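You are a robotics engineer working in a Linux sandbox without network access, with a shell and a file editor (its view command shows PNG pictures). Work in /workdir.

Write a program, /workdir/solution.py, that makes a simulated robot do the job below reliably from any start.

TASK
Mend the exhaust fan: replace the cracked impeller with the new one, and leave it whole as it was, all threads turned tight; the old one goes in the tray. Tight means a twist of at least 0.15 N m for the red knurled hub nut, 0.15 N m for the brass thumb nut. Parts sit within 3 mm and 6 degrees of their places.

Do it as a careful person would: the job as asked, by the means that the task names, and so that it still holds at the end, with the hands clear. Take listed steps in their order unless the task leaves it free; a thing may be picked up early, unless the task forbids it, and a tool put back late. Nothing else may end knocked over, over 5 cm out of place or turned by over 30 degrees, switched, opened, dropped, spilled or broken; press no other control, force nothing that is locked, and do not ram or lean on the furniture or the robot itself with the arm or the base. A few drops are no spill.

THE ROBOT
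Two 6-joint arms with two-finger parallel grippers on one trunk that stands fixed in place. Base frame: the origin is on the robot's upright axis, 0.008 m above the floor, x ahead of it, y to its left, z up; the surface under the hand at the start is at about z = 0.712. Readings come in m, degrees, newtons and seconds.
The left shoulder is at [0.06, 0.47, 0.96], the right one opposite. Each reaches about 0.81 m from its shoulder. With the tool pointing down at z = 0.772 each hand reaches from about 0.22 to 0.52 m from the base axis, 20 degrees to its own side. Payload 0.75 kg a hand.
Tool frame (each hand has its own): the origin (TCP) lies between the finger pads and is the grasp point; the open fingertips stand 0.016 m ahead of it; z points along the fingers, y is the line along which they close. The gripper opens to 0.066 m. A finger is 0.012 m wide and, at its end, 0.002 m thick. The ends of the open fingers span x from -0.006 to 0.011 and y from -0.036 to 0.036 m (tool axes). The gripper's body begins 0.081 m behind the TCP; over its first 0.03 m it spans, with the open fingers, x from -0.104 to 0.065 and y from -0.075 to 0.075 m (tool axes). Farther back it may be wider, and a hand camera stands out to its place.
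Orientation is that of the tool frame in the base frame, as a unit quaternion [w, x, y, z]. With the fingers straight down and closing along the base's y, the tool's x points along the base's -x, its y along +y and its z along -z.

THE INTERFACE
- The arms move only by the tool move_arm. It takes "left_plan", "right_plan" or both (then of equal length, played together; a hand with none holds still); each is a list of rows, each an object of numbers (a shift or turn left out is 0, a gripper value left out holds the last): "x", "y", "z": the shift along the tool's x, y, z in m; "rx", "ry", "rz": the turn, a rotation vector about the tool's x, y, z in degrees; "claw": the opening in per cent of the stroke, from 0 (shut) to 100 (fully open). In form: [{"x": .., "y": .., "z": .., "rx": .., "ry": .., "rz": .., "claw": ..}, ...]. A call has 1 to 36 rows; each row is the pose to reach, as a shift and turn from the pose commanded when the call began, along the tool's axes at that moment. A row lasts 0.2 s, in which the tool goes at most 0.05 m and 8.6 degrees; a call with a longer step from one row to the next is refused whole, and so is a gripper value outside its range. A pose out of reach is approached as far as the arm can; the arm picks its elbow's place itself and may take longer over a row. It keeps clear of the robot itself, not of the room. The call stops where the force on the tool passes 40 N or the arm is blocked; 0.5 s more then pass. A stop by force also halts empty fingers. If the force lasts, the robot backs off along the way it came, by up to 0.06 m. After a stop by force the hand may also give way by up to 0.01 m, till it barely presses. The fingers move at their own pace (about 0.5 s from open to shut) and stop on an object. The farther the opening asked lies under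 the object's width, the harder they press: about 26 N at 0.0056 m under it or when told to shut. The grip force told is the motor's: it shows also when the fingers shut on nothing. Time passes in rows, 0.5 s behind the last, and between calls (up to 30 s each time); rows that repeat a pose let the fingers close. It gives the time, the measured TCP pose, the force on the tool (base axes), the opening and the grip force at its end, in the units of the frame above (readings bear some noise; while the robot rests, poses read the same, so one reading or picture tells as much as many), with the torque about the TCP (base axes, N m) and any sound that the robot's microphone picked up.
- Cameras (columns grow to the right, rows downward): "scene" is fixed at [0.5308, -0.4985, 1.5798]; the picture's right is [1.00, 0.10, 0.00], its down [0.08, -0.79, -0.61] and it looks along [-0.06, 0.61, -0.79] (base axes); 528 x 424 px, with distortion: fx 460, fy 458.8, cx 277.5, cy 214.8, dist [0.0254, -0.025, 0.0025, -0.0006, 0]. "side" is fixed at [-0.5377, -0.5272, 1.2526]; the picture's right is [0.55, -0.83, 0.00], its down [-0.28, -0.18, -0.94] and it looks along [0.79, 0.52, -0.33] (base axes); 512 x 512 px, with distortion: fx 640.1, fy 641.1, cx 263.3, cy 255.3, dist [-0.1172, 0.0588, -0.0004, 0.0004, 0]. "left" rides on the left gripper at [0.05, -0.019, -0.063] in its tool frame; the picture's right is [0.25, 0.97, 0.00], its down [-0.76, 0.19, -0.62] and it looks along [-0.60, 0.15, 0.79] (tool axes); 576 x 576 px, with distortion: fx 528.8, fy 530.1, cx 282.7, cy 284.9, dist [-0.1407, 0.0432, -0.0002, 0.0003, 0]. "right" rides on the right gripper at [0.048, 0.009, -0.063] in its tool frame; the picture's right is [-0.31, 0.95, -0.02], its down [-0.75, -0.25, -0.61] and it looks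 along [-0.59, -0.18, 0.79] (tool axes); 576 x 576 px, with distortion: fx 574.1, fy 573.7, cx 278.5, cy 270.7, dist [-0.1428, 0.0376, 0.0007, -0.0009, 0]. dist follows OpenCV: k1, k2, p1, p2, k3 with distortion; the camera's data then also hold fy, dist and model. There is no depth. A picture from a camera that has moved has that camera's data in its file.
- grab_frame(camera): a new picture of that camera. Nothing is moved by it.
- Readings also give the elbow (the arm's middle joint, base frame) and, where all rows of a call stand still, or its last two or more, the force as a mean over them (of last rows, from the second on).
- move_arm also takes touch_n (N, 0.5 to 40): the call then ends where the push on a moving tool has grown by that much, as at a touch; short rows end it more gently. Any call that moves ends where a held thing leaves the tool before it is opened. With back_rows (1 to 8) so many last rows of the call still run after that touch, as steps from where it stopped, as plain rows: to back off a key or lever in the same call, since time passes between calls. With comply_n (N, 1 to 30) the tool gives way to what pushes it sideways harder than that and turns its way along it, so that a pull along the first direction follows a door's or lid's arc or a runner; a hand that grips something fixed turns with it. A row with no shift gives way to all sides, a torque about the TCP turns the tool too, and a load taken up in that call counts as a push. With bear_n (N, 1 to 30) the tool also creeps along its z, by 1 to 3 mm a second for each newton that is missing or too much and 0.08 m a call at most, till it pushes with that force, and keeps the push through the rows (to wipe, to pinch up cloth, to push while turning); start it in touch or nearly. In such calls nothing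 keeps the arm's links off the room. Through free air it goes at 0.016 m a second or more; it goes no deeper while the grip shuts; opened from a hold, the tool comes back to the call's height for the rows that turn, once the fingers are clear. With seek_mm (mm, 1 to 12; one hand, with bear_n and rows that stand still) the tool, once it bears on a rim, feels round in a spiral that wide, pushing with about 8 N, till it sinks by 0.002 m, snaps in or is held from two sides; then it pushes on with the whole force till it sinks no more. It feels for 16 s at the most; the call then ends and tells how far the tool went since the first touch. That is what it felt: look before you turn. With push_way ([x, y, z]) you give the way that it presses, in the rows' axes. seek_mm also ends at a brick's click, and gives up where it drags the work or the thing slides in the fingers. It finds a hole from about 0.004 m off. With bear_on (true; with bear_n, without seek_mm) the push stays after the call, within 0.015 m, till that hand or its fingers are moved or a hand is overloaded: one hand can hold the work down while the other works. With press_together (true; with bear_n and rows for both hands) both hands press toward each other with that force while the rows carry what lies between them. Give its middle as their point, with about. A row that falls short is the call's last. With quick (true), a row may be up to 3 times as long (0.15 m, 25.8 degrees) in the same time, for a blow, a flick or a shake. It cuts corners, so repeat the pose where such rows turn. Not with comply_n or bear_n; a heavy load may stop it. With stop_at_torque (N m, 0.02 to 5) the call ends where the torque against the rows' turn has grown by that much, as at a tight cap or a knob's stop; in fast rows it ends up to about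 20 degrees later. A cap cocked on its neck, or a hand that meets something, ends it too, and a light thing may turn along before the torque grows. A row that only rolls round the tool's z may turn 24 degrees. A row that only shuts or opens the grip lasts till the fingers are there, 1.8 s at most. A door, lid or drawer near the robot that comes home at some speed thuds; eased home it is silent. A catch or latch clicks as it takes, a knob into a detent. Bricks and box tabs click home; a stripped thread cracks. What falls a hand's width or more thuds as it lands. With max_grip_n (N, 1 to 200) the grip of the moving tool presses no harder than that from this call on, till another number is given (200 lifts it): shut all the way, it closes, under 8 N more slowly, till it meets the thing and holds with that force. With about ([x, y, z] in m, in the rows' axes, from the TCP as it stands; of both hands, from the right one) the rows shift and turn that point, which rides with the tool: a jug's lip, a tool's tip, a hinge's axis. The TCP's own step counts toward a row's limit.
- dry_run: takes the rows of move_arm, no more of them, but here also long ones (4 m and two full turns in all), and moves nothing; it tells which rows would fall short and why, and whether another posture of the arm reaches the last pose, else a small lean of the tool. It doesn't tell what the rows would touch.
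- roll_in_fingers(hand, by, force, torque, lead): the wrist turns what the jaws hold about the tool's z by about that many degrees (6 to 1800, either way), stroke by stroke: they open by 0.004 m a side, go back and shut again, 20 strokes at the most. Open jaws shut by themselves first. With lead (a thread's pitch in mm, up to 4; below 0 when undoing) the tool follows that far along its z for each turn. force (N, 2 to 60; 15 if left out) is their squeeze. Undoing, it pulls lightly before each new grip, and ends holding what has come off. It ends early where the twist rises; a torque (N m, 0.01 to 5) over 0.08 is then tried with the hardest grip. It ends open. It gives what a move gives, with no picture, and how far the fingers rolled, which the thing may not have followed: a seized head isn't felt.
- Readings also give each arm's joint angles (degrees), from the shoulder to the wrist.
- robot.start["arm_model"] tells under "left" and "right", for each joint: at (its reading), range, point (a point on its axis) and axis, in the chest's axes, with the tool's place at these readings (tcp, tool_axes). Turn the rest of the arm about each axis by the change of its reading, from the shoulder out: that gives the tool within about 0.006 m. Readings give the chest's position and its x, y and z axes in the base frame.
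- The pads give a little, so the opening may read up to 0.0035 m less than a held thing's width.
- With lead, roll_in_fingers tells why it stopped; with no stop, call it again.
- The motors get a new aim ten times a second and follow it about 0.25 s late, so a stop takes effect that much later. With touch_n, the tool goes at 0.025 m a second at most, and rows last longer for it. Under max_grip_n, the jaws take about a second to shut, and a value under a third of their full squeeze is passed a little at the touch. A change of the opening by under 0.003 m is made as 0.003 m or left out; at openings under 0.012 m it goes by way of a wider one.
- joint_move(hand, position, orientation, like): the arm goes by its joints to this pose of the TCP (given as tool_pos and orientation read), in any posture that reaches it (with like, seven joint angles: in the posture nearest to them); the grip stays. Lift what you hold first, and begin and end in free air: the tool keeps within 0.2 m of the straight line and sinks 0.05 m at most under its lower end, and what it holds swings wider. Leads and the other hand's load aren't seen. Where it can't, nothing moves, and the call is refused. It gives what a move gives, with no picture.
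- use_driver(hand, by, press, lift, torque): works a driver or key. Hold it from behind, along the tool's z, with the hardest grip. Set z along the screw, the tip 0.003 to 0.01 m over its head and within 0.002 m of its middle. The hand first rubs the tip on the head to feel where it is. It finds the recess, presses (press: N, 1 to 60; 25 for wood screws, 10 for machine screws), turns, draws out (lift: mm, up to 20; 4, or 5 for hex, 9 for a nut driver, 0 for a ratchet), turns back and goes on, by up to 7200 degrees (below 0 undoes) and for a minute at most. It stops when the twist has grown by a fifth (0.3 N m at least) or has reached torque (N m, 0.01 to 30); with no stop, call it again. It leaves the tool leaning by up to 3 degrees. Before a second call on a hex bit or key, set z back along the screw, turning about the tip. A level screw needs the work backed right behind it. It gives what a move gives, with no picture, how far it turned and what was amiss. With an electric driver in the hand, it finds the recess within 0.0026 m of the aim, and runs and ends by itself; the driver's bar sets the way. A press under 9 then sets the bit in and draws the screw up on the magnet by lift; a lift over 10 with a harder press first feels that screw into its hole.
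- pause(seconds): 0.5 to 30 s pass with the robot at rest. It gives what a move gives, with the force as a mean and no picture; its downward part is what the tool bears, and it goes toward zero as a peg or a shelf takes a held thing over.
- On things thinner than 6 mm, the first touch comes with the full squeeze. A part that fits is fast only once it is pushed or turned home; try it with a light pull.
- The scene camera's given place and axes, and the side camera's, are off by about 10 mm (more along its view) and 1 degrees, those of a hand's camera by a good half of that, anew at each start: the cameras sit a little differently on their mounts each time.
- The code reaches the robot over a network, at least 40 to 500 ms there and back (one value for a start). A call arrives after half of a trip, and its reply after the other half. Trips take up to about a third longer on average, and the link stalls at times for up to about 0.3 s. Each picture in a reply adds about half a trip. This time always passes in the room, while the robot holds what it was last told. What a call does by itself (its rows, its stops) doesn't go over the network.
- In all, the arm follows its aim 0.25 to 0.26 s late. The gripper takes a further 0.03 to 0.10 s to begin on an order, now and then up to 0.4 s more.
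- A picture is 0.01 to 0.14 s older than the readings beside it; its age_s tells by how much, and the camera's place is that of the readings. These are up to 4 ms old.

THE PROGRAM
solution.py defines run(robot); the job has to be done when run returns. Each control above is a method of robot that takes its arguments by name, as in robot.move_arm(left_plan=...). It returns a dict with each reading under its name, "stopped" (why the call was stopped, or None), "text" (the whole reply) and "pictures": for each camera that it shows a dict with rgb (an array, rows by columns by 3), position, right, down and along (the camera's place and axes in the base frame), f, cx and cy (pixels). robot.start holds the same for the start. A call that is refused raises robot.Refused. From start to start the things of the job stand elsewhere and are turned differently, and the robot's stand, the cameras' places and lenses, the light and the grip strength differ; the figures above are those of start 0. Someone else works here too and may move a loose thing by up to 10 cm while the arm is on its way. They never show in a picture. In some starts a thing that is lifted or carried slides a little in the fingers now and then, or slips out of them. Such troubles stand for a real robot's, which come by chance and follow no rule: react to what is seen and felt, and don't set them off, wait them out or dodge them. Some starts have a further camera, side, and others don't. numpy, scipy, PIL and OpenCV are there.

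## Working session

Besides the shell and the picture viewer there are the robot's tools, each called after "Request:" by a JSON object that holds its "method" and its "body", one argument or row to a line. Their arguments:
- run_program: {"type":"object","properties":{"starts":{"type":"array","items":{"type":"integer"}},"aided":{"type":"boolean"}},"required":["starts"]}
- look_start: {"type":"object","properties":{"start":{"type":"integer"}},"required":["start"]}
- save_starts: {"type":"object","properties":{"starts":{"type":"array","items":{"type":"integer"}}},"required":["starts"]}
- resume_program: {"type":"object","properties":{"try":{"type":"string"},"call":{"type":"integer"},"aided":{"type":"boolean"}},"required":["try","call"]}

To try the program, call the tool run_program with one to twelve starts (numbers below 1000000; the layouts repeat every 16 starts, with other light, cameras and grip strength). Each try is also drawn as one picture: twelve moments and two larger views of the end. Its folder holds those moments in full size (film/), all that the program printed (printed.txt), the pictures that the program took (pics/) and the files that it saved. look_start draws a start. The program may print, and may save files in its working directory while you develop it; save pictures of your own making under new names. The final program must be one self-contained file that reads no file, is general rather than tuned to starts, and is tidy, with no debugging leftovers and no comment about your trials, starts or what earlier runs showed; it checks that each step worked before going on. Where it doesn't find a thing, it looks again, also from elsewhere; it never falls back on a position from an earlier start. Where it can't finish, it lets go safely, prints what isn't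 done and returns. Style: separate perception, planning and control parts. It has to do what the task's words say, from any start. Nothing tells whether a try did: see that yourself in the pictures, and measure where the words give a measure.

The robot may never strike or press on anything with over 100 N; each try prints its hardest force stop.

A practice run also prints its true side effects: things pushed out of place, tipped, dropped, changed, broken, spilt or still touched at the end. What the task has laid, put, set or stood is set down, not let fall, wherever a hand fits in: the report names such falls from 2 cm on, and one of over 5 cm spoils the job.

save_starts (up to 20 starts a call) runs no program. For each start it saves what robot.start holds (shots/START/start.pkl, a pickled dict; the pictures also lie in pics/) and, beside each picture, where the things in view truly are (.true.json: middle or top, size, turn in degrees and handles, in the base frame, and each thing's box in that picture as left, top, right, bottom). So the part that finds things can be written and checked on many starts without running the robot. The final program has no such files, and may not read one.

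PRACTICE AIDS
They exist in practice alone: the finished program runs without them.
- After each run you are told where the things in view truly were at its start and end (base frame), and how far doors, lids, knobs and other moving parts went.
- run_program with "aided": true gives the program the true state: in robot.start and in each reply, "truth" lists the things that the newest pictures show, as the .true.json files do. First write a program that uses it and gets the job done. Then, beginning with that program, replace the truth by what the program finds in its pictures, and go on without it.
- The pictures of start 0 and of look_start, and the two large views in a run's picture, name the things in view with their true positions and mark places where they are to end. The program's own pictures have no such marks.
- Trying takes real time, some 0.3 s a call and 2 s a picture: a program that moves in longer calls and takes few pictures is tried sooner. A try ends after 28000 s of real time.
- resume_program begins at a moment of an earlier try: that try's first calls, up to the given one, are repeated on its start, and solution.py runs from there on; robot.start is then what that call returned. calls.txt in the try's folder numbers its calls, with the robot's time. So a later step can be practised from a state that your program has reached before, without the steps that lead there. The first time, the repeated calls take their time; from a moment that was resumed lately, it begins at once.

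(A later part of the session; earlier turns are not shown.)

```bash
cd /workdir && wc -l src/*.py dev/*.py && cat src/a_geometry.py src/b_shapes.py
```

```text
   112 src/a_geometry.py
   220 src/b_shapes.py
   426 src/c_perception.py
   197 src/d_planning.py
   175 src/e_control.py
   520 src/f_job.py
     6 dev/build.py
    22 dev/bundle0.py
   143 dev/core0.py
    97 dev/ex.py
    69 dev/ex2.py
    16 dev/geo.py
    66 dev/hook.py
    15 dev/kin0.py
  1650 dev/lib.py
    14 dev/mont.py
    35 dev/smoke.py
    10 dev/summ.py
    17 dev/t1.py
    15 dev/t10.py
    20 dev/t11.py
    37 dev/t12.py
    28 dev/t13.py
    12 dev/t14.py
     7 dev/t15.py
    18 dev/t16.py
    10 dev/t17.py
    92 dev/t2.py
    17 dev/t3.py
    24 dev/t4.py
    19 dev/t5.py
     9 dev/t6.py
     7 dev/t7.py
    10 dev/t8.py
    21 dev/t9.py
   116 dev/tools.py
  4272 total
"""Replace the cracked impeller of an exhaust fan.

The fan is taken apart from the top (thumb nuts, guard, hub nut, collar, impeller), the loose
parts are parked on the free cloth beside it, and it is built up again round the new impeller.
The arm's readings are only roughly right, so each grasp and each fit is steered by a hand camera.

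Parts of this file: geometry, shapes of the things, perception, planning, control, the job.
Lengths are in metres, angles in radians unless named otherwise; a pose is a 4 x 4 matrix.
"""
from collections import namedtuple
from copy import copy
from functools import cached_property, partial
from itertools import combinations, product

import cv2
import numpy as np
from scipy.optimize import least_squares
from scipy.spatial.transform import Rotation

# ======================================================================================
# Geometry
# ======================================================================================

MM = 0.001
DEG = np.pi / 180
UP = np.array([0.0, 0.0, 1.0])
FINGERS_DOWN = np.diag([-1.0, 1.0, -1.0])


def turn(vector):
    return cv2.Rodrigues(np.asarray(vector, float))[0]


def turn_vector(matrix):
    return Rotation.from_matrix(matrix[:3, :3]).as_rotvec()


def unit(vectors):
    return vectors / np.maximum(np.linalg.norm(vectors, axis=-1, keepdims=True), 1e-12)


def wrap(angle, period=2 * np.pi):
    return (angle + period / 2) % period - period / 2


def pose_of(position=(0, 0, 0), rotation=None):
    pose = np.eye(4)
    pose[:3, 3] = position
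    if rotation is not None:
        pose[:3, :3] = rotation
    return pose


def upright(position, yaw=0.0):
    return pose_of(position, turn(UP * yaw))


def pointing_down(position, yaw=0.0):
    return pose_of(position, turn(UP * yaw) @ FINGERS_DOWN)


def yaw_of(pose):
    """The turn about the vertical, of an upright thing or of a hand that points down."""
    return np.arctan2(-pose[0, 1], pose[1, 1])


def tilt_of(pose):
    return np.arccos(np.clip(pose[2, 2], -1, 1))


def levelled(pose):
    return upright(pose[:3, 3], yaw_of(pose))


def inverse(pose):
    return pose_of(-pose[:3, :3].T @ pose[:3, 3], pose[:3, :3].T)


def carry(pose, points):
    return np.asarray(points) @ pose[:3, :3].T + pose[:3, 3]


def shifted(pose, shift):
    return pose_of(pose[:3, 3] + shift, pose[:3, :3])


def nudged(pose, step):
    """The pose shifted by step[:3] and turned about its own origin by step[3:], in outer axes."""
    return pose_of(pose[:3, 3] + step[:3], turn(step[3:]) @ pose[:3, :3])


def gap(start, end):
    """The step that nudges start to end."""
    return np.r_[end[:3, 3] - start[:3, 3], turn_vector(end[:3, :3] @ start[:3, :3].T)]


def distance(first, second):
    """How far apart two poses are, seen from above."""
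    return np.linalg.norm(first[:2, 3] - second[:2, 3])


def lever(arm):
    """Turns a step of a rigid body at one point into its step at the point `arm` away."""
    matrix = np.eye(6)
    matrix[:3, 3:] = np.cross(np.eye(3), arm).T
    return matrix


def around(angles):
    return np.stack([np.cos(angles), np.sin(angles), np.zeros_like(angles)], -1)


# ======================================================================================
# Shapes of the things (own frames with z up from the foot, nominal sizes in millimetres)
# ======================================================================================

# Kinds of edge: any change of colour, the border of something green, the border of something
# dark. The last two run with the thing on their left.
STEP, GREEN, DARK = range(3)

# An edge with a bulge is the outline of a tube of that radius, to the right of its middle line.
Edges = namedtuple("Edges", "points tangents kinds bulges")
Cylinder = namedtuple("Cylinder", "x y radius bore bottom top")


def hidden(points, eye, cylinders):
    """Which points lie behind one of the cylinders."""
    behind = np.zeros(len(points), bool)
    rays = eye - points
    climb = np.where(abs(rays[:, 2]) < 1e-9, 1e-9, rays[:, 2])
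    run = np.maximum((rays[:, :2] ** 2).sum(1), 1e-12)
    for x, y, radius, bore, bottom, top in cylinders:
        enter = np.clip((bottom - points[:, 2]) / climb, 0, 1)
        leave = np.clip((top - points[:, 2]) / climb, 0, 1)
        offsets = points[:, :2] - (x, y)
        nearest = np.clip(-(offsets * rays[:, :2]).sum(1) / run, enter, leave)
        distances = np.linalg.norm(offsets + np.array([nearest, enter, leave])[..., None] * rays[:, :2], axis=2)
        behind |= (leave - enter > 1e-3) & (distances[0] < 0.99 * radius) & (distances.max(0) > bore)
    return behind


class Shape:
    """Edges to look for, upright cylinders that hide edges, and convex hulls of the bulk."""

    def __init__(self, edges=(), solids=(), hulls=()):
        self.edges, self.solids, self.hulls = list(edges), list(solids), list(hulls)

    def __add__(self, other):
        return Shape(self.edges + other.edges, self.solids + other.solids,
                     self.hulls + other.hulls)

    @property
    def count(self):
        return sum(len(edges.points) for edges in self.edges)

    def placed(self, shift=(0, 0, 0), yaw=0.0, scale=1.0):
        """The shape scaled and turned about its origin, and then shifted."""
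        pose = upright(shift, yaw)
        edges = [Edges(carry(pose, scale * points), tangents @ pose[:3, :3].T, kinds, scale * bulges)
                 for points, tangents, kinds, bulges in self.edges]
        solids = [Cylinder(*carry(pose, (x, y, 0))[:2], radius, bore, bottom + shift[2], top + shift[2])
                  for x, y, radius, bore, bottom, top in scale * np.array(self.solids)]
        return Shape(edges, solids, [carry(pose, scale * hull) for hull in self.hulls])

    def repeated(self, count):
        return sum((self.placed(yaw=2 * np.pi * k / count) for k in range(count)), Shape())

    def bulk(self):
        """The shape as something that only hides others."""
        return Shape(solids=self.solids, hulls=self.hulls)

    def contours(self, eye):
        points, tangents, kinds, bulges = (np.concatenate(column) for column in zip(*self.edges))
        sideways = np.cross(tangents, eye - points)
        sine = np.clip(abs(bulges) / np.maximum(np.linalg.norm(sideways, axis=1), 1e-9), 0, 1)
        points = (points + (bulges * np.sqrt(1 - sine ** 2))[:, None] * unit(sideways)
                  + (abs(bulges) * sine)[:, None] * unit(np.cross(sideways, tangents)))
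        return points, tangents, kinds

    def seen_from(self, eye):
        """Points, tangents and kinds of the edges that the eye can see."""
        contours = self.contours(eye)
        visible = ~hidden(contours[0], eye, self.solids)
        return [column[visible] for column in contours]


def edge(points, tangents, kind, bulge):
    count = len(points)
    return Shape([Edges(points, tangents, np.full(count, kind), np.full(count, float(bulge)))])


def line(start, end, count, kind=STEP, bulge=0):
    start, end = np.array(start, float), np.array(end, float)
    shares = (np.arange(count)[:, None] + 0.7) / (count + 0.4)
    return edge(start + shares * (end - start), np.tile(unit(end - start), (count, 1)), kind, bulge)


def ring(radius, height, count, bulge=0):
    angles = np.arange(count) * 2 * np.pi / count
    return edge(radius * around(angles) + height * UP, around(angles + np.pi / 2), STEP, bulge)


def tube(start, end, radius, count):
    return line(start, end, count, bulge=radius) + line(start, end, count, bulge=-radius)


def wire(corners, radius):
    shape = Shape()
    ball = radius * np.r_[np.eye(3), -np.eye(3)]
    for start, end in zip(corners, corners[1:]):
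        shape += tube(start, end, radius, 1) + Shape(hulls=[np.r_[start + ball, end + ball]])
    return shape


def solid(radius, bottom, top, bore=0):
    circle = radius * around(np.arange(16) * np.pi / 8)
    return Shape(solids=[Cylinder(0, 0, radius, bore, bottom, top)],
                 hulls=[np.r_[circle + bottom * UP, circle + top * UP]])


def slab(corner, top):
    """The bulk of a square plate, given by one corner."""
    square = np.array([turn(UP * k * np.pi / 2) @ corner for k in range(4)])
    return Shape(hulls=[np.r_[square, square + top * UP]])


def column(radius, bottom, top, count):
    """An upright cylinder with its flanks and its top edge."""
    flank_count = int(np.clip(count * (top - bottom) / (6 * radius), 2, 10))
    return (solid(radius, bottom, top) + ring(radius, top, count)
            + tube(bottom * UP, top * UP, radius, flank_count))


FINGER_TIP = 16 * MM


def finger_corner(opening, side, back, camera_side, outer):
    """A corner of a finger's cross-section, `back` behind its tip, in the tool frame."""
    x = 7.6 * MM + 0.209 * back if camera_side else -2.3 * MM - 0.335 * back
    y = 1.9 * MM + 0.415 * back if outer else 0.087 * back
    return x, side * (opening / 2 + y), FINGER_TIP - back


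def fingers_shape(opening):
    outline = (((0, True, False), (0, False, False), 10),
               ((0, False, False), (30 * MM, False, False), 16),
               ((20 * MM, True, True), (0, True, True), 16))
    return sum((line(*[finger_corner(opening, side, *end) for end in (start, stop)][::side],
                     count, DARK)
                for side in (-1, 1) for start, stop, count in outline), Shape())


def finger_hulls(opening):
    return [np.array([finger_corner(opening, side, back, camera_side, outer)
                      for back in np.linspace(0, 55 * MM, 4)
                      for camera_side in (True, False) for outer in (True, False)])
            for side in (-1, 1)]


POST_OFFSET, STUD_TOP, SHAFT_TOP, TRAY_FLOOR = 100.7, 76.8, 81.8, 4


def housing_shape():
    """The square plate with the duct; the two posts stand on the x axis."""
    corner = 85 * np.sqrt(2)
    plate = line((corner, 0, 3), (0, corner, 3), 40, GREEN).repeated(4) + slab((corner, 0, 0), 3)
    hole = ring(3, 3, 10).placed((0, 101, 0))
    post = (tube(6 * UP, 58 * UP, 7.9, 8) + solid(7.9, 0, 61)).placed((POST_OFFSET, 0, 0))
    return plate + (hole + post).repeated(2) + solid(66.25, 0, 61, bore=62.6)


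def rim_shape():
    return ring(66.25, 61, 60) + ring(62.6, 61, 60)


def impeller_shape():
    """A tall hub with five pitched blades low on it; the first one lies along x."""
    pitch = turn((24 * DEG, 0, 0))
    half = [(20, 7.75), (45, 16.55), (50.5, 16.5), (54.5, 11), (56.5, 3)]
    corners = [pitch @ (u, side * v, 0) + 10 * UP for side in (-1, 1) for u, v in half[::-side]]
    blade = Shape(hulls=[np.array(corners + [10 * UP])])
    for first, count in ((0, 7), (3, 3), (5, 3), (8, 7)):
        blade += line(corners[first], corners[first + 1], count, bulge=0.8)
    return blade.repeated(5) + column(17.05, 14, 29.8, 36) + solid(17.05, 0, 14) + ring(4.3, 29.8, 12)


def motor_shape():
    return ring(25.85, 27, 30)


def shaft_shape():
    return tube(36 * UP, 71 * UP, 3.9, 10) + solid(3.9, 30, 80) + ring(3.05, SHAFT_TOP, 14)


def stud_shape():
    return tube(65 * UP, 74 * UP, 2.8, 3) + solid(2.8, 61, 75) + ring(2, STUD_TOP, 8)


def collar_shape():
    return column(10.5, 0, 10, 36) + ring(4.3, 10, 14) + ring(10.5, 0, 30)


def hub_nut_shape():
    dome = ring(6.75, 11.5, 40, bulge=6.35) + solid(11.9, 0, 15) + solid(8.5, 0, 18)
    return column(13.3, 0, 12, 30) + ring(13.3, 0, 36) + dome


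def thumb_nut_shape():
    return column(12.95, 6, 17, 40) + ring(3.22, 17, 12) + ring(12.95, 6, 30) + solid(7, 0, 6)


def guard_shape():
    """A dome of wire rings with a knob on top and two eyed arms along x."""
    shape = (ring(14.5, 49.3, 40, bulge=1.5) + tube(38 * UP, 48 * UP, 16, 3) + ring(16, 36.6, 30)
             + solid(16.15, 36.6, 49.3))
    rings = [(26, 37.1), (37, 33), (47, 26), (57, 16), (63.8, 4.9)]
    for radius, height in rings:
        shape += (ring(radius - 0.75, height, 18) + ring(radius + 0.65, height, 18)).placed(yaw=10 * DEG)
        shape += wire(radius * around(np.arange(25) * np.pi / 12) + (height - 0.7) * UP, 1.2).bulk()
    spoke = wire([np.array([radius, 0, height - 1]) for radius, height in [(16, 39)] + rings], 1.2)
    eye = (ring(9.05, 3.8, 16) + ring(3.55, 3.8, 10)).placed((POST_OFFSET, 0, 0))
    arm = line((68, 4.9, 3.8), (92, 4.9, 3.8), 7) + line((68, -4.9, 3.8), (92, -4.9, 3.8), 7)
    arm += wire([np.array([64, 0, 2]), np.array([92, 0, 2])], 5).bulk()
    arm += solid(9, 0, 3.7).placed((POST_OFFSET, 0, 0))
    return shape + spoke.bulk().repeated(6) + (arm + eye).repeated(2)


def tray_shape():
    rim = line((66, 73.5, 20), (-66, 73.5, 20), 24) + line((73, 68, 20), (68, 73, 20), 1)
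    return (rim + line((60, 71, 2), (-60, 71, 2), 10)).repeated(4) + slab((80, 80, 0), 20)
```

```bash
cd /workdir && cat src/c_perception.py
```

```text
# ======================================================================================
# Perception
# ======================================================================================

# `count` edge points of a shape were matched, which is `share` of those in view.
Fit = namedtuple("Fit", "pose covariance share count")
REACHES = (10, 8, 6, 4, 3, 3)


def spread(shift, tilt, yaw=1e-4, height=None):
    """A covariance for the pose of a thing, from standard deviations in the outer axes."""
    return np.diag([shift, shift, shift if height is None else height, tilt, tilt, yaw]) ** 2


class View:
    """One picture, freed of lens distortion, with the pose of its camera."""

    BORDER = 16
    DIRECTIONS = 16

    def __init__(self, picture):
        self.focal = np.array([picture["f"], picture.get("fy", picture["f"])])
        self.middle = np.array([picture["cx"], picture["cy"]]) + self.BORDER
        raw, straight = np.eye(3), np.eye(3)
        raw[:2] = np.c_[np.diag(self.focal), self.middle - self.BORDER]
        straight[:2] = np.c_[np.diag(self.focal), self.middle]
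        rows, columns = picture["rgb"].shape[:2]
        x, y = cv2.initUndistortRectifyMap(
            raw, np.array(picture.get("dist", np.zeros(5)), float), None, straight,
            (columns + 2 * self.BORDER, rows + 2 * self.BORDER), cv2.CV_32F)
        smooth = cv2.GaussianBlur(np.float32(picture["rgb"]), (0, 0), 0.6)
        self.rgb = cv2.remap(smooth, x, y, cv2.INTER_LINEAR, borderMode=cv2.BORDER_REPLICATE)
        self.free = np.uint8((x > 3) & (x < columns - 4) & (y > 3) & (y < rows - 4))
        self.free[[0, -1]] = self.free[:, [0, -1]] = 0
        left, _, right = np.linalg.svd(np.c_[picture["right"], picture["down"], picture["along"]])
        self.camera = pose_of(picture["position"], left @ right)
        self.maps = {}

    def project(self, points):
        local = carry(inverse(self.camera), points)
        return local[..., :2] / np.maximum(local[..., 2:], 2 * MM) * self.focal + self.middle

    def homogeneous(self, points):
        """Three rows: the points' columns and rows times their depths, and the depths."""
        local = carry(inverse(self.camera), points)
        local[:, :2] = local[:, :2] * self.focal + local[:, 2:] * self.middle
        return np.ascontiguousarray(local.T, np.float32)

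    def rays(self, pixels):
        flat = (np.asarray(pixels) - self.middle) / self.focal
        return np.concatenate([flat, np.ones_like(flat[..., :1])], -1) @ self.camera[:3, :3].T

    def on_level(self, pixels, height):
        """Where the rays through the pixels meet a level plane."""
        rays = self.rays(pixels)
        eye = self.camera[:3, 3]
        return eye + rays * (height - eye[2]) / np.minimum(rays[..., 2:], -1e-3)

    def without(self, hulls, pose, margin=5):
        """The view less what lies behind these convex sets of points."""
        view = copy(self)
        view.free, view.maps = self.free.copy(), {}
        for points in hulls:
            outline = cv2.convexHull(np.int32(np.round(self.project(carry(pose, points)))))
            cv2.fillConvexPoly(view.free, outline, 0)
            cv2.polylines(view.free, [outline], True, 0, 2 * margin)
        return view

    def index(self, pixels):
        """Rows and columns of the pixels; those outside fall on the picture's unused border."""
        whole = np.clip(pixels + 0.5, 0, np.array(self.free.shape[::-1]) - 1).astype(np.int32)
        return whole[..., 1], whole[..., 0]

    def shows(self, pixels):
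        return self.free[self.index(pixels)] > 0

    def outline(self, shape, pose):
        """The shape's visible edges: outer points, pixels, normals in the picture and kinds."""
        own, tangents, kinds = shape.seen_from(carry(inverse(pose), self.camera[:3, 3]))
        points = carry(pose, own)
        pixels = self.project(points)
        along = unit(self.project(carry(pose, own + 0.1 * MM * tangents)) - pixels)
        return points, pixels, np.c_[-along[:, 1], along[:, 0]], kinds

    def nearest_edges(self, pixels, normals, kinds, reach):
        """For each pixel the offset along its normal to the likeliest edge, and its contrast."""
        steps = np.arange(-reach - 3, reach + 3.01, 0.5)
        lines = pixels[:, None] + steps[:, None] * normals[:, None]
        sideways = np.c_[normals[:, 1], -normals[:, 0]][:, None]
        profile = np.mean([cv2.remap(self.rgb, np.float32(lines + k * sideways), None,
                                     cv2.INTER_LINEAR, borderMode=cv2.BORDER_REPLICATE)
                           for k in range(-2, 3)], 0)
        level = profile.mean((1, 2))[:, None] + 20
        jump = profile[:, 8:-4] - profile[:, 4:-8]
        step = np.linalg.norm(jump, axis=2) / level / 1.7
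        green = np.log((profile[..., 1] + 12) / (profile[..., 0] + 12))
        response = np.choose(kinds[:, None], [
            step,
            (step / 2 + (green[:, 4:-8] - green[:, 8:-4]).clip(0))
            * (green[:, :-12] - green[:, 12:] > 0.06),
            jump.mean(2).clip(0) / level])
        steps = steps[7:-7]
        before, here, after = response[:, :-2], response[:, 1:-1], response[:, 2:]
        peaks = here * ((here >= before) & (here > after))
        merit = np.sqrt(peaks) * np.exp(-0.5 * (steps / (0.8 * reach)) ** 2)
        best = np.arange(len(pixels)), merit.argmax(1)
        bend = np.minimum(before[best] - 2 * here[best] + after[best], -1e-9)
        fraction = np.clip(0.5 * (before[best] - after[best]) / bend, -0.5, 0.5)
        return steps[best[1]] + 0.5 * fraction, peaks[best]

    @cached_property
    def gradients(self):
        tones = cv2.GaussianBlur(np.log(self.rgb + 12), (0, 0), 1.0)
        return cv2.Sobel(tones, -1, 1, 0, scale=1 / 8), cv2.Sobel(tones, -1, 0, 1, scale=1 / 8)

    def evidence(self, kind, direction, slack):
        """How much each pixel looks like lying within `slack` of an edge of this kind."""
        if (kind, direction, slack) in self.maps:
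            return self.maps[kind, direction, slack]
        cos, sin = around(np.array(direction * 2 * np.pi / self.DIRECTIONS))[:2].tolist()
        across = cv2.addWeighted(self.gradients[0], cos, self.gradients[1], sin, 0)
        along = cv2.addWeighted(self.gradients[0], -sin, self.gradients[1], cos, 0)
        if kind == STEP:
            mix = np.full((1, 3), 280.0)
            strength = (np.sqrt(cv2.transform(across * across, mix))
                        - 1.5 * np.sqrt(cv2.transform(along * along, mix)))
        else:
            mix = np.array([[33.0, -33, 0]] if kind == GREEN else [[8.0, 8, 8]])
            strength = cv2.transform(across, mix) - 1.5 * abs(cv2.transform(along, mix))
        disc = cv2.getStructuringElement(cv2.MORPH_ELLIPSE, (2 * slack + 1,) * 2)
        near = cv2.dilate(np.clip(strength - 0.1, 0, 1) * self.free, disc)
        clutter = 0.12 + 0.6 * cv2.blur(near, (12 * slack,) * 2)
        self.maps[kind, direction, slack] = self.free * (
            cv2.GaussianBlur(near, (0, 0), 0.6 * slack) - clutter)
        return self.maps[kind, direction, slack]


def refine(view, shape, expected, covariance, start=None, reaches=REACHES):
    """Fits the shape's pose to the edges in the picture, weighed against what was expected."""
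    pose = expected if start is None else start
    trust = np.linalg.inv(covariance)
    for reach in reaches:
        outline = view.outline(shape, pose)
        points, pixels, normals, kinds = (column[view.shows(outline[1])] for column in outline)
        if len(points) < 6:
            return Fit(expected, covariance, 0.0, 0)
        offsets, contrast = view.nearest_edges(pixels, normals, kinds, reach)
        slopes = np.stack([((view.project(points + 1e-5 * axis) - pixels) * normals).sum(1) / 1e-5
                           for axis in np.eye(3)], 1)
        jacobian = np.c_[slopes, np.cross(points - pose[:3, 3], slopes)]
        clarity = np.clip((contrast - 0.02) / 0.06, 0, 1)
        step, pull = np.zeros(6), trust @ gap(pose, expected)
        for width in reach * np.array([1, 0.6, 0.35, 0.25]):
            weighted = jacobian.T * clarity / (1 + ((offsets - jacobian @ step) / width) ** 2) ** 2
            information = weighted @ jacobian + trust
            step = np.linalg.solve(information, weighted @ offsets + pull)
        pose = nudged(pose, step)
    matched = (abs(offsets - jacobian @ step) < 1.2) & (clarity > 0.3)
    return Fit(pose, np.linalg.inv(information), matched.mean(), matched.sum())


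def ladder(half, step):
    return np.arange(-round(half / step), round(half / step) + 1) * step


def grid(halves, steps):
    axes = np.meshgrid(*[ladder(half, step) for half, step in zip(halves, steps)])
    return np.stack([axis.ravel() for axis in axes], 1)


def candidates(view, shape, middle, ranges, slack, thinning=1):
    """Scores poses within the ranges (x, y, z, yaw) of the middle one; gives the best few."""
    points = view.outline(shape, middle)[0]
    ray = points.mean(0) - view.camera[:3, 3]
    pitch = 1.3 * slack * np.linalg.norm(ray) / view.focal[0]
    radius = np.linalg.norm(points - points.mean(0), axis=1).mean()
    lattice = grid(ranges[:3], (pitch, pitch, pitch * max(abs(ray[2]), radius) / radius))
    batches, found = np.array_split(lattice, 1 + len(lattice) // 20000), []
    for yaw, shifts in product(ladder(ranges[3], pitch / radius), batches):
        moves = view.homogeneous(view.camera[:3, 3] + shifts)
        pose = nudged(middle, np.r_[0, 0, 0, 0, 0, yaw])
        points, _, normals, kinds = (column[::thinning] for column in view.outline(shape, pose))
        turns = np.arctan2(normals[:, 1], normals[:, 0]) / (2 * np.pi)
        directions = np.round(turns * view.DIRECTIONS).astype(int)
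        directions %= np.where(kinds == STEP, view.DIRECTIONS // 2, view.DIRECTIONS)
        scores = np.zeros(len(shifts), np.float32)
        for kind, direction in set(zip(kinds, directions)):
            alike = points[(kinds == kind) & (directions == direction)]
            x, y, depth = view.homogeneous(alike)[:, :, None] + moves[:, None]
            depth = np.maximum(depth, 2 * MM)
            scores += cv2.remap(view.evidence(kind, direction, slack), x / depth, y / depth,
                                cv2.INTER_NEAREST).sum(0)
        for _ in range(3):
            best = scores.argmax()
            found.append((scores[best], shifted(pose, shifts[best])))
            scores[np.linalg.norm(shifts - shifts[best], axis=1) < 3 * pitch] = -np.inf
    return found


def foremost(scored, count):
    return [pose for _, pose in sorted(scored, key=lambda one: -one[0])[:count]]


def quality(fit):
    return fit.count * fit.share ** 2


def best_of(fits):
    return max(fits, key=quality, default=Fit(None, None, 0.0, 0))


def most_agreed(fits):
    """Of fits in several views, the one that the others bear out best."""
    def support(fit):
        return quality(fit) + sum(quality(other) for other in fits
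                                  if distance(fit.pose, other.pose) < 20 * MM) * 3

    return max(fits, key=support, default=None)


def locate(view, shape, expected, covariance, slack=3):
    """Finds the shape anywhere within 2.5 standard deviations of the expected pose."""
    ranges = 2.5 * np.sqrt(np.diag(covariance))[[0, 1, 2, 5]]
    starts = foremost(candidates(view, shape, expected, ranges, slack), 4)
    return best_of(refine(view, shape, expected, covariance, start) for start in starts)


def search(view, shape, centre, radius, period, height=2 * MM, tilt=1 * DEG):
    """Fits of an upright shape that stands within `radius` of the centre, turned any way.

    `height` and `tilt` are the standard deviations of the level that it stands on.
    """
    size = 0.4 * (view.camera[2, 3] - centre[2])
    corners = grid((size / 2, size / 2, 0), [size / 2] * 3)
    ranges, scored = (size / 2, size / 2, 2 * height, period / 2), []
    for tile in centre + grid((radius, radius, 0), [size] * 3):
        if view.shows(view.project(tile + corners)).sum() > 1:
            scored += candidates(view, shape, upright(tile), ranges, 5, 1 + shape.count // 180)
    fits, tried = [], []
    for start in foremost(scored, 200):
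        if len(fits) < 12 and sum(distance(start, other) < 15 * MM for other in tried) < 3:
            tried.append(start)
            expected = shifted(start, (centre[2] - start[2, 3]) * UP)
            covariance = spread(30 * MM, tilt, 10 * DEG if period else 1e-4, height)
            fits.append(refine(view, shape, expected, covariance, start, (14, 12) + REACHES))
    return fits


def find_mount(view, mount, opening):
    """Corrects where a hand camera sits by where it sees the fingers."""
    view = copy(view)
    view.camera = mount
    fit = locate(view, fingers_shape(opening), np.eye(4), spread(7 * MM, 1e-4))
    return fit._replace(pose=inverse(fit.pose) @ mount)


Sighting = namedtuple("Sighting", "joints camera fit")
Calibration = namedtuple("Calibration", "chain mount size landmark misfit")


def wobble(point, pivot, shift, angle):
    """The covariance of a pose at `point` that is seen from an unsure pose at `pivot`."""
    arm = lever(point[:3, 3] - pivot[:3, 3])
    return arm @ spread(shift, angle, angle) @ arm.T


def sight(view, joints, shape, pose, rough):
    """A sighting of a landmark whose pose is known well or roughly, if the view shows it."""
    if view.shows(view.outline(shape, pose)[1]).sum() < 150:
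        return None
    doubt = (8 * MM, 2.5 * DEG) if rough else (5 * MM, 1 * DEG)
    fit = locate(view, shape, pose, wobble(pose, view.camera, *doubt), 5)
    fit = refine(view, shape, fit.pose, spread(20 * MM, 5 * DEG, 5 * DEG))
    return Sighting(joints, view.camera, fit) if fit.share > 0.65 and fit.count > 120 else None


def calibrate(chain, mount, sightings, landmark, known):
    """Corrects an arm and its camera so that all sightings of an upright landmark agree.

    Unless the landmark is known, its pose and its size are found too.
    """
    freedom = 1e-3 if known else 1
    deviations = np.r_[np.array([1.5, 1.5, 1.5, 3, 2, 3, 0.5, 0.5, 0.5]) * DEG, [6 * MM] * 3,
                       freedom * np.array([0.05, 0.05, 0.05, 0, 0, 10 * DEG, 0.04])]
    whiteners = [np.linalg.inv(np.linalg.cholesky(
        4 * fit.covariance + wobble(fit.pose, camera, 0.6 * MM, 0.15 * DEG)))
        for _, camera, fit in sightings]

    def explain(numbers):
        offsets, twist, shift, step, growth = np.split(numbers * deviations, [6, 9, 12, 18])
        size, place = 1 + growth[0], nudged(landmark, step)
        arm = chain.corrected(offsets, shift)
        pivot = 0.5 * FINGER_TIP * UP
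        seat = pose_of(pivot, turn(twist)) @ shifted(mount, -pivot)
        misfit = []
        for (joints, camera, fit), whitener in zip(sightings, whiteners):
            local = inverse(camera) @ fit.pose
            local[:3, 3] *= size
            misfit.append(whitener @ gap(place, arm.forward(joints)[0] @ seat @ local))
        return Calibration(arm, seat, size, place, np.concatenate(misfit))

    return explain(least_squares(lambda numbers: np.r_[explain(numbers).misfit, numbers],
                                 np.zeros(len(deviations)), loss="soft_l1", f_scale=3).x)


def bare_table(views, points):
    """Which points of a level grid lie on a bare surface: there the views show the same pattern."""
    window = (21, 21)
    patterns = []
    for view in views:
        pixels = np.float32(view.project(points))
        tone = cv2.remap(np.log(cv2.blur(view.rgb, (3, 3)).sum(2) + 30), pixels, None,
                         cv2.INTER_LINEAR)
        detail = cv2.GaussianBlur(tone, (0, 0), 1) - cv2.GaussianBlur(tone, (0, 0), 3)
        detail /= np.sqrt(cv2.GaussianBlur(detail * detail, (0, 0), 3)) + 1e-3
        patterns.append(detail * view.shows(pixels))
    likeness = np.zeros(points.shape[:2])
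    for first, second in combinations(patterns, 2):
        energy = np.maximum(cv2.blur(first * first, window), cv2.blur(second * second, window))
        for shift in product(range(-2, 3), repeat=2):
            common = cv2.blur(first * np.roll(second, shift, (0, 1)), window)
            likeness = np.maximum(likeness, common / (energy + 0.05))
    return likeness > 0.55


class Thing:
    """Something with a shape, a last known pose, and the turn after which it looks the same."""

    def __init__(self, name, shape, period=0.0):
        self.name, self.shape, self.period = name, shape, period
        self.pose = None
        self.on_pin = False

    def turned_like(self, pose, yaw):
        """Of the poses that look like the given one, that with its yaw nearest to `yaw`."""
        angle = wrap(yaw - yaw_of(pose))
        if self.period:
            angle -= wrap(angle, self.period)
        return pose @ upright((0, 0, 0), angle)


class Part(Thing):
    """A part of the fan. It sits on a pin (the shaft or the studs) that ends at `pin` height.

    It is gripped where it is `width` wide, with the fingertips `tips` above its foot.
    """

    def __init__(self, name, shape, scale, seat, pin, width, tips, period=0.0, pitch=0.0):
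        super().__init__(name, shape.placed(scale=scale), period)
        self.seat = upright(scale * np.array(seat, float))
        self.travel = scale * (pin - seat[2])
        self.width, self.tips, self.pitch = scale * width, scale * tips, scale * pitch
        self.on_pin = True
        self.rise = 0.0
        self.parking = None


class Bench:
    """What is known about the fan, its parts and the tray."""

    def __init__(self, scale):
        self.scale = scale
        self.fan = Thing("fan", housing_shape().placed(scale=scale), np.pi)
        self.tray = Thing("tray", tray_shape().placed(scale=MM), np.pi / 2)
        self.near_nut, self.far_nut = (
            Part(name, thumb_nut_shape(), scale, (x, 0, 65), STUD_TOP, 26, 4.5, pitch=1)
            for name, x in (("near thumb nut", -POST_OFFSET), ("far thumb nut", POST_OFFSET)))
        self.guard = Part("guard", guard_shape(), scale, (0, 0, 61), STUD_TOP, 32, 40, np.pi)
        self.hub_nut = Part("hub nut", hub_nut_shape(), scale, (0, 0, 72), SHAFT_TOP, 26.6, 2.5,
                            pitch=1.25)
        self.collar = Part("collar", collar_shape(), scale, (0, 0, 62), SHAFT_TOP, 21, 2.2)
        self.old, self.new = (
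            Part(name, impeller_shape(), scale, (0, 0, 32), SHAFT_TOP, 34, 18.5, 2 * np.pi / 5)
            for name in ("cracked impeller", "new impeller"))
        self.new.on_pin = False
        self.parts = [self.near_nut, self.far_nut, self.guard, self.hub_nut, self.collar,
                      self.old, self.new]
        self.table = None

    def set_fan(self, pose):
        self.fan.pose = pose
        for part in self.parts:
            if part.on_pin:
                part.pose = self.above_seat(part, part.rise)

    def above_seat(self, part, rise):
        return self.fan.pose @ shifted(part.seat, rise * UP)

    def assembly(self, without=None):
        """The fan's shape with the parts that are on it; a guard hides what is under it."""
        shape = housing_shape() + stud_shape().placed((POST_OFFSET, 0, 0)).repeated(2)
        parts = [self.near_nut, self.far_nut, self.guard]
        if not self.guard.on_pin:
            shape += rim_shape() + shaft_shape()
            parts = self.parts
            if not (self.old.on_pin or self.new.on_pin):
                shape += motor_shape()
        return sum((part.shape.placed(part.seat[:3, 3] + part.rise * UP, yaw_of(part.seat))
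                    for part in parts if part.on_pin and part is not without),
                   shape.placed(scale=self.scale))

    def shape_of(self, thing):
        return self.assembly() if thing is self.fan else thing.shape

    def standing(self, *besides):
        """The things whose places on the table are known."""
        things = [self.fan, self.tray] + [part for part in self.parts if not part.on_pin]
        return [thing for thing in things if thing.pose is not None and thing not in besides]

    def in_tray(self, pose):
        return abs(carry(inverse(self.tray.pose), pose[:3, 3])[:2]).max() < 30 * MM

    def scan(self, view, thing, centre, radius):
        """The best fit of a thing on the table near the centre, where nothing else stands."""
        for other in self.standing(thing, self.tray):
            view = view.without(self.shape_of(other).hulls, other.pose)
        level = np.r_[centre[:2], self.table]
        eye = view.camera[:3, 3]
        unsure = 0.04 * (eye[2] - self.table) if thing is self.tray else 3 * MM
        fit = best_of(search(view, self.shape_of(thing), level, radius, thing.period, unsure))
        if fit.count and thing is self.tray:
            position = view.on_level(view.project(fit.pose[:3, 3]), self.table)
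            return fit._replace(pose=upright(position, yaw_of(fit.pose)))
        return fit
```

```bash
cd /workdir && cat src/d_planning.py src/e_control.py
```

```text
# ======================================================================================
# Planning
# ======================================================================================

HAND_LENGTH = 0.2
WRIST_REACH = 0.588
TRUNK_FRONT = 0.25
ROLL_LIMIT = 166 * DEG


class Kinematics:
    """One arm's chain of six joints, given at the joint angles `home`."""

    def __init__(self, home, points, axes, tool):
        self.home, self.points, self.axes, self.tool = home, points, axes, tool
        self.shoulder = points[1]

    def corrected(self, offsets, shift):
        """The chain whose joints stand off their readings, and whose foot is shifted."""
        return Kinematics(self.home - offsets, self.points + shift, self.axes,
                          shifted(self.tool, shift))

    def forward(self, joints):
        """The tool's pose and its Jacobian."""
        pose, points, axes = np.eye(4), [], []
        for angle, point, axis in zip(joints - self.home, self.points, self.axes):
            points.append(carry(pose, point))
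            axes.append(pose[:3, :3] @ axis)
            rotation = turn(axis * angle)
            pose = pose @ pose_of(point - rotation @ point, rotation)
        pose = pose @ self.tool
        return pose, np.c_[np.cross(axes, pose[:3, 3] - np.array(points)), axes].T

    def solve(self, pose, joints):
        """The joint angles for a pose, starting from nearby ones."""
        for _ in range(40):
            reached, jacobian = self.forward(joints)
            step = np.linalg.solve(jacobian.T @ jacobian + 1e-6 * np.eye(6),
                                   jacobian.T @ gap(reached, pose))
            joints = joints + step / max(1, abs(step).max() / 0.3)
            if abs(step).max() < 1e-4:
                break
        return joints

    def slack(self, joints):
        """Middle and half width of the band in which a joint's aim may lie without moving it."""
        pose = self.forward(joints)[0]
        weight = pose[:3, 3] - 0.6 * HAND_LENGTH * pose[:3, 2]
        reach = np.linalg.norm((weight - self.shoulder)[:2])
        middle = np.array([0, 0.1 - 3.2 * reach, -0.2, 0, 0, 0])
        half = np.array([0.13, 0.55 + reach, 0.33, 0.15, 0.22, 0.2])
        return middle * DEG, half * DEG

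    def bearing(self, position):
        x, y = (position - self.shoulder)[:2]
        return np.arctan2(y, x)

    def spare_reach(self, pose):
        wrist = pose[:3, 3] - HAND_LENGTH * pose[:3, 2]
        return WRIST_REACH - np.linalg.norm(wrist - self.shoulder)

    def within_reach(self, pose):
        """The pose, drawn toward the shoulder as far as the arm's length demands."""
        for _ in range(4):
            outward = around(self.bearing(pose[:3, 3]))
            pose = shifted(pose, min(self.spare_reach(pose), 0) * outward)
        return pose

    def straight_path(self, joints, goal, stride):
        """Joint angles along a straight line; the hand rolls the way that its range allows."""
        start = self.forward(joints)[0]
        roll = np.clip(wrap(self.solve(goal, joints)[5]), -1.03 * ROLL_LIMIT, 1.03 * ROLL_LIMIT) - joints[5]
        whole = gap(start, goal @ upright((0, 0, 0), roll))
        count = int(np.ceil(max(np.linalg.norm(whole[:3]) / stride,
                                np.linalg.norm(whole[3:] - roll * start[:3, 2]) / (6.5 * DEG), 1)))
        path = []
        for share in np.arange(1, count + 1) / count:
            joints = self.solve(nudged(start, share * whole) @ upright((0, 0, 0), -share * roll), joints)
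            path.append(joints)
        return path


def vantage(chain, target, height, swing=0.0):
    """A pose of the hand from which its camera sees the target and what is round it."""
    heading = chain.bearing(target) + swing
    position = target + height * (UP - 0.6 * around(heading))
    position[0] = max(position[0], TRUNK_FRONT)
    position = chain.within_reach(pointing_down(position))[:3, 3]
    x, y, _ = target - position + 0.02 * around(heading)
    return pointing_down(position, np.arctan2(y, x))


def grasp(part, pose, heading, lean=0.0):
    """The hand's pose to hold a part, the fingers leaning toward the heading.

    A nut is held on the axis that the hand rolls about, other parts in the middle of the pads.
    """
    pads = np.array([(0.4 if part.pitch else 2) * MM, 0, FINGER_TIP - 5 * MM])
    middle = carry(pose, (part.tips + 5 * MM + 4 * MM * np.sin(lean)) * UP)
    return pointing_down(middle, heading) @ pose_of(rotation=turn((0, -lean, 0))) @ pose_of(-pads)


def least_lean(chain, part, *places):
    """The least lean with which the hand gets to the part at each (pose, heading); else None."""
    for lean in np.arange(0, 37, 3) * DEG:
        if all(chain.spare_reach(grasp(part, pose, heading, lean)) > 6 * MM
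               for pose, heading in places):
            return lean
    return None


def workplace(chain, bench):
    """The fan's pose nearest to its present one where the hand stands upright on each nut."""
    inward = -around(chain.bearing(bench.far_nut.pose[:3, 3]))
    lacking = -chain.spare_reach(grasp(bench.far_nut, bench.far_nut.pose, 0))
    return shifted(bench.fan.pose, inward * (lacking + 16 * MM if lacking > -6 * MM else 0))


class Floor:
    """A map of the table top: where it is known to be, and where there is room on it."""

    CELL = 4.5 * MM

    def __init__(self, views, height):
        x, y = np.meshgrid(np.arange(0.12, 0.8, self.CELL / 3),
                           np.arange(-0.45, 0.85, self.CELL / 3), indexing="ij")
        points = np.stack([x, y, np.full_like(x, height)], -1)
        self.points = points[::3, ::3]
        bare = np.uint8(bare_table(views, points)[::3, ::3])
        for operation in (cv2.MORPH_OPEN, cv2.MORPH_CLOSE):
            bare = cv2.morphologyEx(bare, operation, self.disc(18 * MM))
        self.table = bare

    def disc(self, radius):
        return cv2.getStructuringElement(cv2.MORPH_ELLIPSE,
                                         (2 * round(radius / self.CELL) + 1,) * 2)

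    def footprint(self, shape, pose, margin):
        mask = np.zeros_like(self.table)
        for hull in shape.hulls:
            cells = (carry(pose, hull) - self.points[0, 0])[:, 1::-1] / self.CELL
            cv2.fillConvexPoly(mask, cv2.convexHull(np.int32(np.round(cells))), 1)
        return cv2.dilate(mask, self.disc(margin))

    def add_under(self, thing):
        self.table |= self.footprint(thing.shape, thing.pose, 35 * MM)

    def distances(self, position):
        return np.linalg.norm((self.points - position)[..., :2], axis=-1)

    def roomy(self):
        """Where the hand keeps clear of all that may be tall; the robot's own side is open."""
        behind = np.ones((round(0.09 / self.CELL), 1), np.uint8)
        low = cv2.morphologyEx(self.table, cv2.MORPH_CLOSE, self.disc(35 * MM))
        return cv2.erode(cv2.dilate(low, behind, anchor=(0, 0)), self.disc(0.1)) > 0

    def spot(self, shape, yaws, taken, costs, margin):
        """The cheapest pose at which the shape keeps its distance from each (shape, pose) taken."""
        free = cv2.erode(self.table, self.disc(22 * MM))
        for other, pose in taken:
            free &= 1 - self.footprint(other, pose, 0)
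        half, options = round(0.15 / self.CELL), []
        for yaw in yaws:
            own = self.footprint(shape, upright(self.points[half, half], yaw), margin)
            fitting = np.where(cv2.erode(free, own[:2 * half + 1, :2 * half + 1]), costs, np.inf)
            cell = np.unravel_index(fitting.argmin(), fitting.shape)
            options.append((fitting[cell], upright(self.points[cell], yaw)))
        cost, pose = min(options, key=lambda option: option[0])
        return pose if np.isfinite(cost) else None


def plan_parking(floor, chain, bench, fan_pose):
    """A place for each part that comes off, as far apart as the room allows; else None."""
    from_shoulder = floor.distances(chain.shoulder)
    from_fan = floor.distances(fan_pose[:3, 3])
    handy = (floor.roomy() & (floor.points[..., 0] > TRUNK_FRONT + 0.04)
             & (from_shoulder < WRIST_REACH - 0.025) & (from_fan > 0.13))
    stretch = np.where(handy, 0.5 * abs(from_shoulder - 0.4), np.inf)
    for margin in np.array([34, 28, 22, 16]) * MM:
        taken = [(thing.shape, thing.pose) for thing in bench.standing()]
        taken += [(bench.fan.shape, fan_pose), (solid(0.11, 0, 0), bench.new.pose)]
        places = {}
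        for part in (bench.guard, bench.old, bench.near_nut, bench.far_nut, bench.hub_nut,
                     bench.collar):
            yaws = np.arange(-90, 31, 30) * DEG if part is bench.guard else [0]
            large = part in (bench.guard, bench.old)
            shape = part.shape.repeated(6) if part is bench.old else part.shape
            costs = stretch + abs(from_fan - (0.32 if large else 0))
            places[part] = floor.spot(shape, yaws, taken, costs, margin / 2 if large else margin)
            if places[part] is None:
                break
            taken.append((shape, places[part]))
        else:
            return places
    return None


# ======================================================================================
# Control
# ======================================================================================

STROKE = 66 * MM
FAST, SLOW, CREEP = 30 * MM, 8 * MM, 2.5 * MM


class Setback(Exception):
    """A step did not work out; it may be tried again."""


class Arm:
    """One arm with its hand and camera. It makes up for the sag and friction of the joints."""

    ROWS = 36
    JOINTS = [0, 1, 3, 4, 5, 6]

    def __init__(self, robot, side):
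        self.robot, self.side, self.reply = robot, side, robot.start
        angles, points, axes = (np.array(robot.start["arm_model"][side][name])[self.JOINTS]
                                for name in ("at", "point", "axis"))
        self.senses = np.r_[np.ones(5), -np.sign(axes[5] @ self.reading[:3, 2])]
        self.nominal = Kinematics(self.senses * angles * DEG,
                                  points + robot.start["chest position"],
                                  self.senses[:, None] * unit(axes), self.reading)
        self.chain = self.nominal
        self.joints = self.chain.home
        self.aim = self.reading
        self.sag = np.zeros(6)
        self.load, self.hold = None, None
        self.mount = inverse(self.reading) @ View(robot.start["pictures"][side]).camera

    # ---- readings

    def read(self, name):
        return np.array(self.reply[f"{self.side}_{name}"])

    @property
    def reading(self):
        quaternion = np.roll(self.read("orientation"), -1)
        return pose_of(self.read("tool_pos"), Rotation.from_quat(quaternion).as_matrix())

    @property
    def pose(self):
        """The hand's pose by the chain as the camera has calibrated it."""
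        return self.chain.forward(self.joints)[0]

    @property
    def opening(self):
        return float(self.read("gripper_width"))

    @property
    def twist(self):
        """The torque against a clockwise roll, the joint's own friction included."""
        return -self.read("wrist_torque") @ self.reading[:3, 2]

    def photograph(self):
        view = View(self.robot.grab_frame(camera=self.side)["pictures"][self.side])
        view.camera = self.pose @ self.mount
        return view

    def placed(self, view, joints, opening):
        """A view as taken at these joint angles, without the fingers."""
        pose = self.chain.forward(joints)[0]
        view.camera = pose @ self.mount
        return view.without(finger_hulls(opening), pose)

    def look(self):
        return self.placed(self.photograph(), self.joints, self.opening)

    # ---- moves

    def note(self, reply):
        self.reply = reply
        angles = self.senses * self.read("joint angles")[self.JOINTS] * DEG
        self.joints = self.nominal.solve(self.reading, angles)

    def send(self, rows, **options):
        self.note(self.robot.move_arm(**{f"{self.side}_plan": rows}, **options))
        return self.reply["stopped"]

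    def play(self, aims, claw=None):
        """Commands a series of poses, one for each row."""
        while aims:
            rows = []
            for aim in aims[:self.ROWS]:
                step = inverse(self.aim) @ aim
                numbers = np.r_[step[:3, 3], turn_vector(step) / DEG]
                if np.linalg.norm(numbers[3:]) > 120:
                    break
                rows.append(dict(zip(("x", "y", "z", "rx", "ry", "rz"), numbers.tolist())))
            if claw is not None:
                rows[0]["claw"] = claw
            self.aim, aims = aims[len(rows) - 1], aims[len(rows):]
            if self.send(rows):
                self.aim = self.reading
                raise Setback(self.reply["stopped"])
            if "out of reach" in self.reply["text"]:
                self.anchor()
                raise Setback("the hand does not get there")

    def aim_for(self, joints, directions=0.0):
        """The pose to command so that joints which move in these directions get there."""
        middle, half = self.chain.slack(joints)
        return self.nominal.forward(joints + middle + self.sag + directions * half)[0]

    def anchor(self):
        """In free air: commands an absolute pose, so that the aim is known exactly."""
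        self.aim = self.aim_for(self.joints)
        quaternion = np.roll(Rotation.from_matrix(self.aim[:3, :3]).as_quat(), 1)
        self.note(self.robot.joint_move(hand=self.side, position=self.aim[:3, 3].tolist(),
                                        orientation=quaternion.tolist()))

    def move(self, *goals, stride=FAST, opening=None, free=True):
        """Goes along straight lines. Moves through free air teach how much the joints sag."""
        path = [self.joints]
        for goal in goals:
            path += self.chain.straight_path(path[-1], goal, stride)
        path.insert(-1, 0.3 * path[-2] + 0.7 * path[-1])
        directions, aims = np.zeros(6), []
        for before, after in zip(path, path[1:]):
            directions = np.clip(directions + (after - before) / (0.12 * DEG), -1, 1)
            if not aims:
                aims.append(self.aim_for(before, directions))
            aims.append(self.aim_for(after, directions))
        aims = self.subdivided(aims) + [aims[-1]] * 2 + [self.aim_for(path[-1])]
        self.play(aims, None if opening is None else 100 * opening / STROKE)
        if free:
            self.sag += 0.5 * np.clip(path[-1] - self.joints, -2 * DEG, 2 * DEG)

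    def travel(self, goal, level, opening=None):
        """Goes up, across at no less than the given height, and down."""
        stops = [self.chain.within_reach(shifted(pose, max(level - pose[2, 3], 0) * UP))
                 for pose in (self.pose, goal)]
        self.move(*stops, self.chain.within_reach(goal), opening=opening)

    def subdivided(self, aims):
        """The poses, with more in between where a row would be too long."""
        result = []
        for before, after in zip([self.aim] + aims, aims):
            step = gap(before, after)
            count = int(max(np.linalg.norm(step[:3]) / 0.047, np.linalg.norm(step[3:]) / (8 * DEG))) + 1
            result += [nudged(before, step * (k + 1) / count) for k in range(count)]
        return result

    def settle(self, goal, tolerance=0.8 * MM, tries=4):
        """Corrects until the readings show the goal; heights count half."""
        for _ in range(tries):
            if np.linalg.norm(gap(self.pose, goal)[:3] * (1, 1, 0.5)) < tolerance:
                return
            self.move(goal, stride=SLOW)

    def grip(self, force):
        self.send([{"claw": 0}], max_grip_n=force)

    def open(self, opening):
        self.send([{"claw": 100 * opening / STROKE}])

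    def roll(self, angle, advance=0.0, opening=None, **options):
        """Sets the fingers, then rolls clockwise about their axis and goes along it."""
        count = max(int(np.ceil(abs(angle) / (23.5 * DEG))), 1)
        rows = [] if opening is None else [{"claw": 100 * opening / STROKE}]
        rows += [{"rz": share * angle / DEG, "z": share * advance}
                 for share in np.arange(1, count + 1) / count]
        self.aim = self.aim @ upright(advance * UP, angle)
        if self.send(rows, **options):
            self.aim = self.reading
            raise Setback(self.reply["stopped"])

    def roll_to(self, angle, **options):
        """Rolls to an angle that is counted clockwise from the middle of the joint's range."""
        self.roll(angle + self.joints[5], **options)
```

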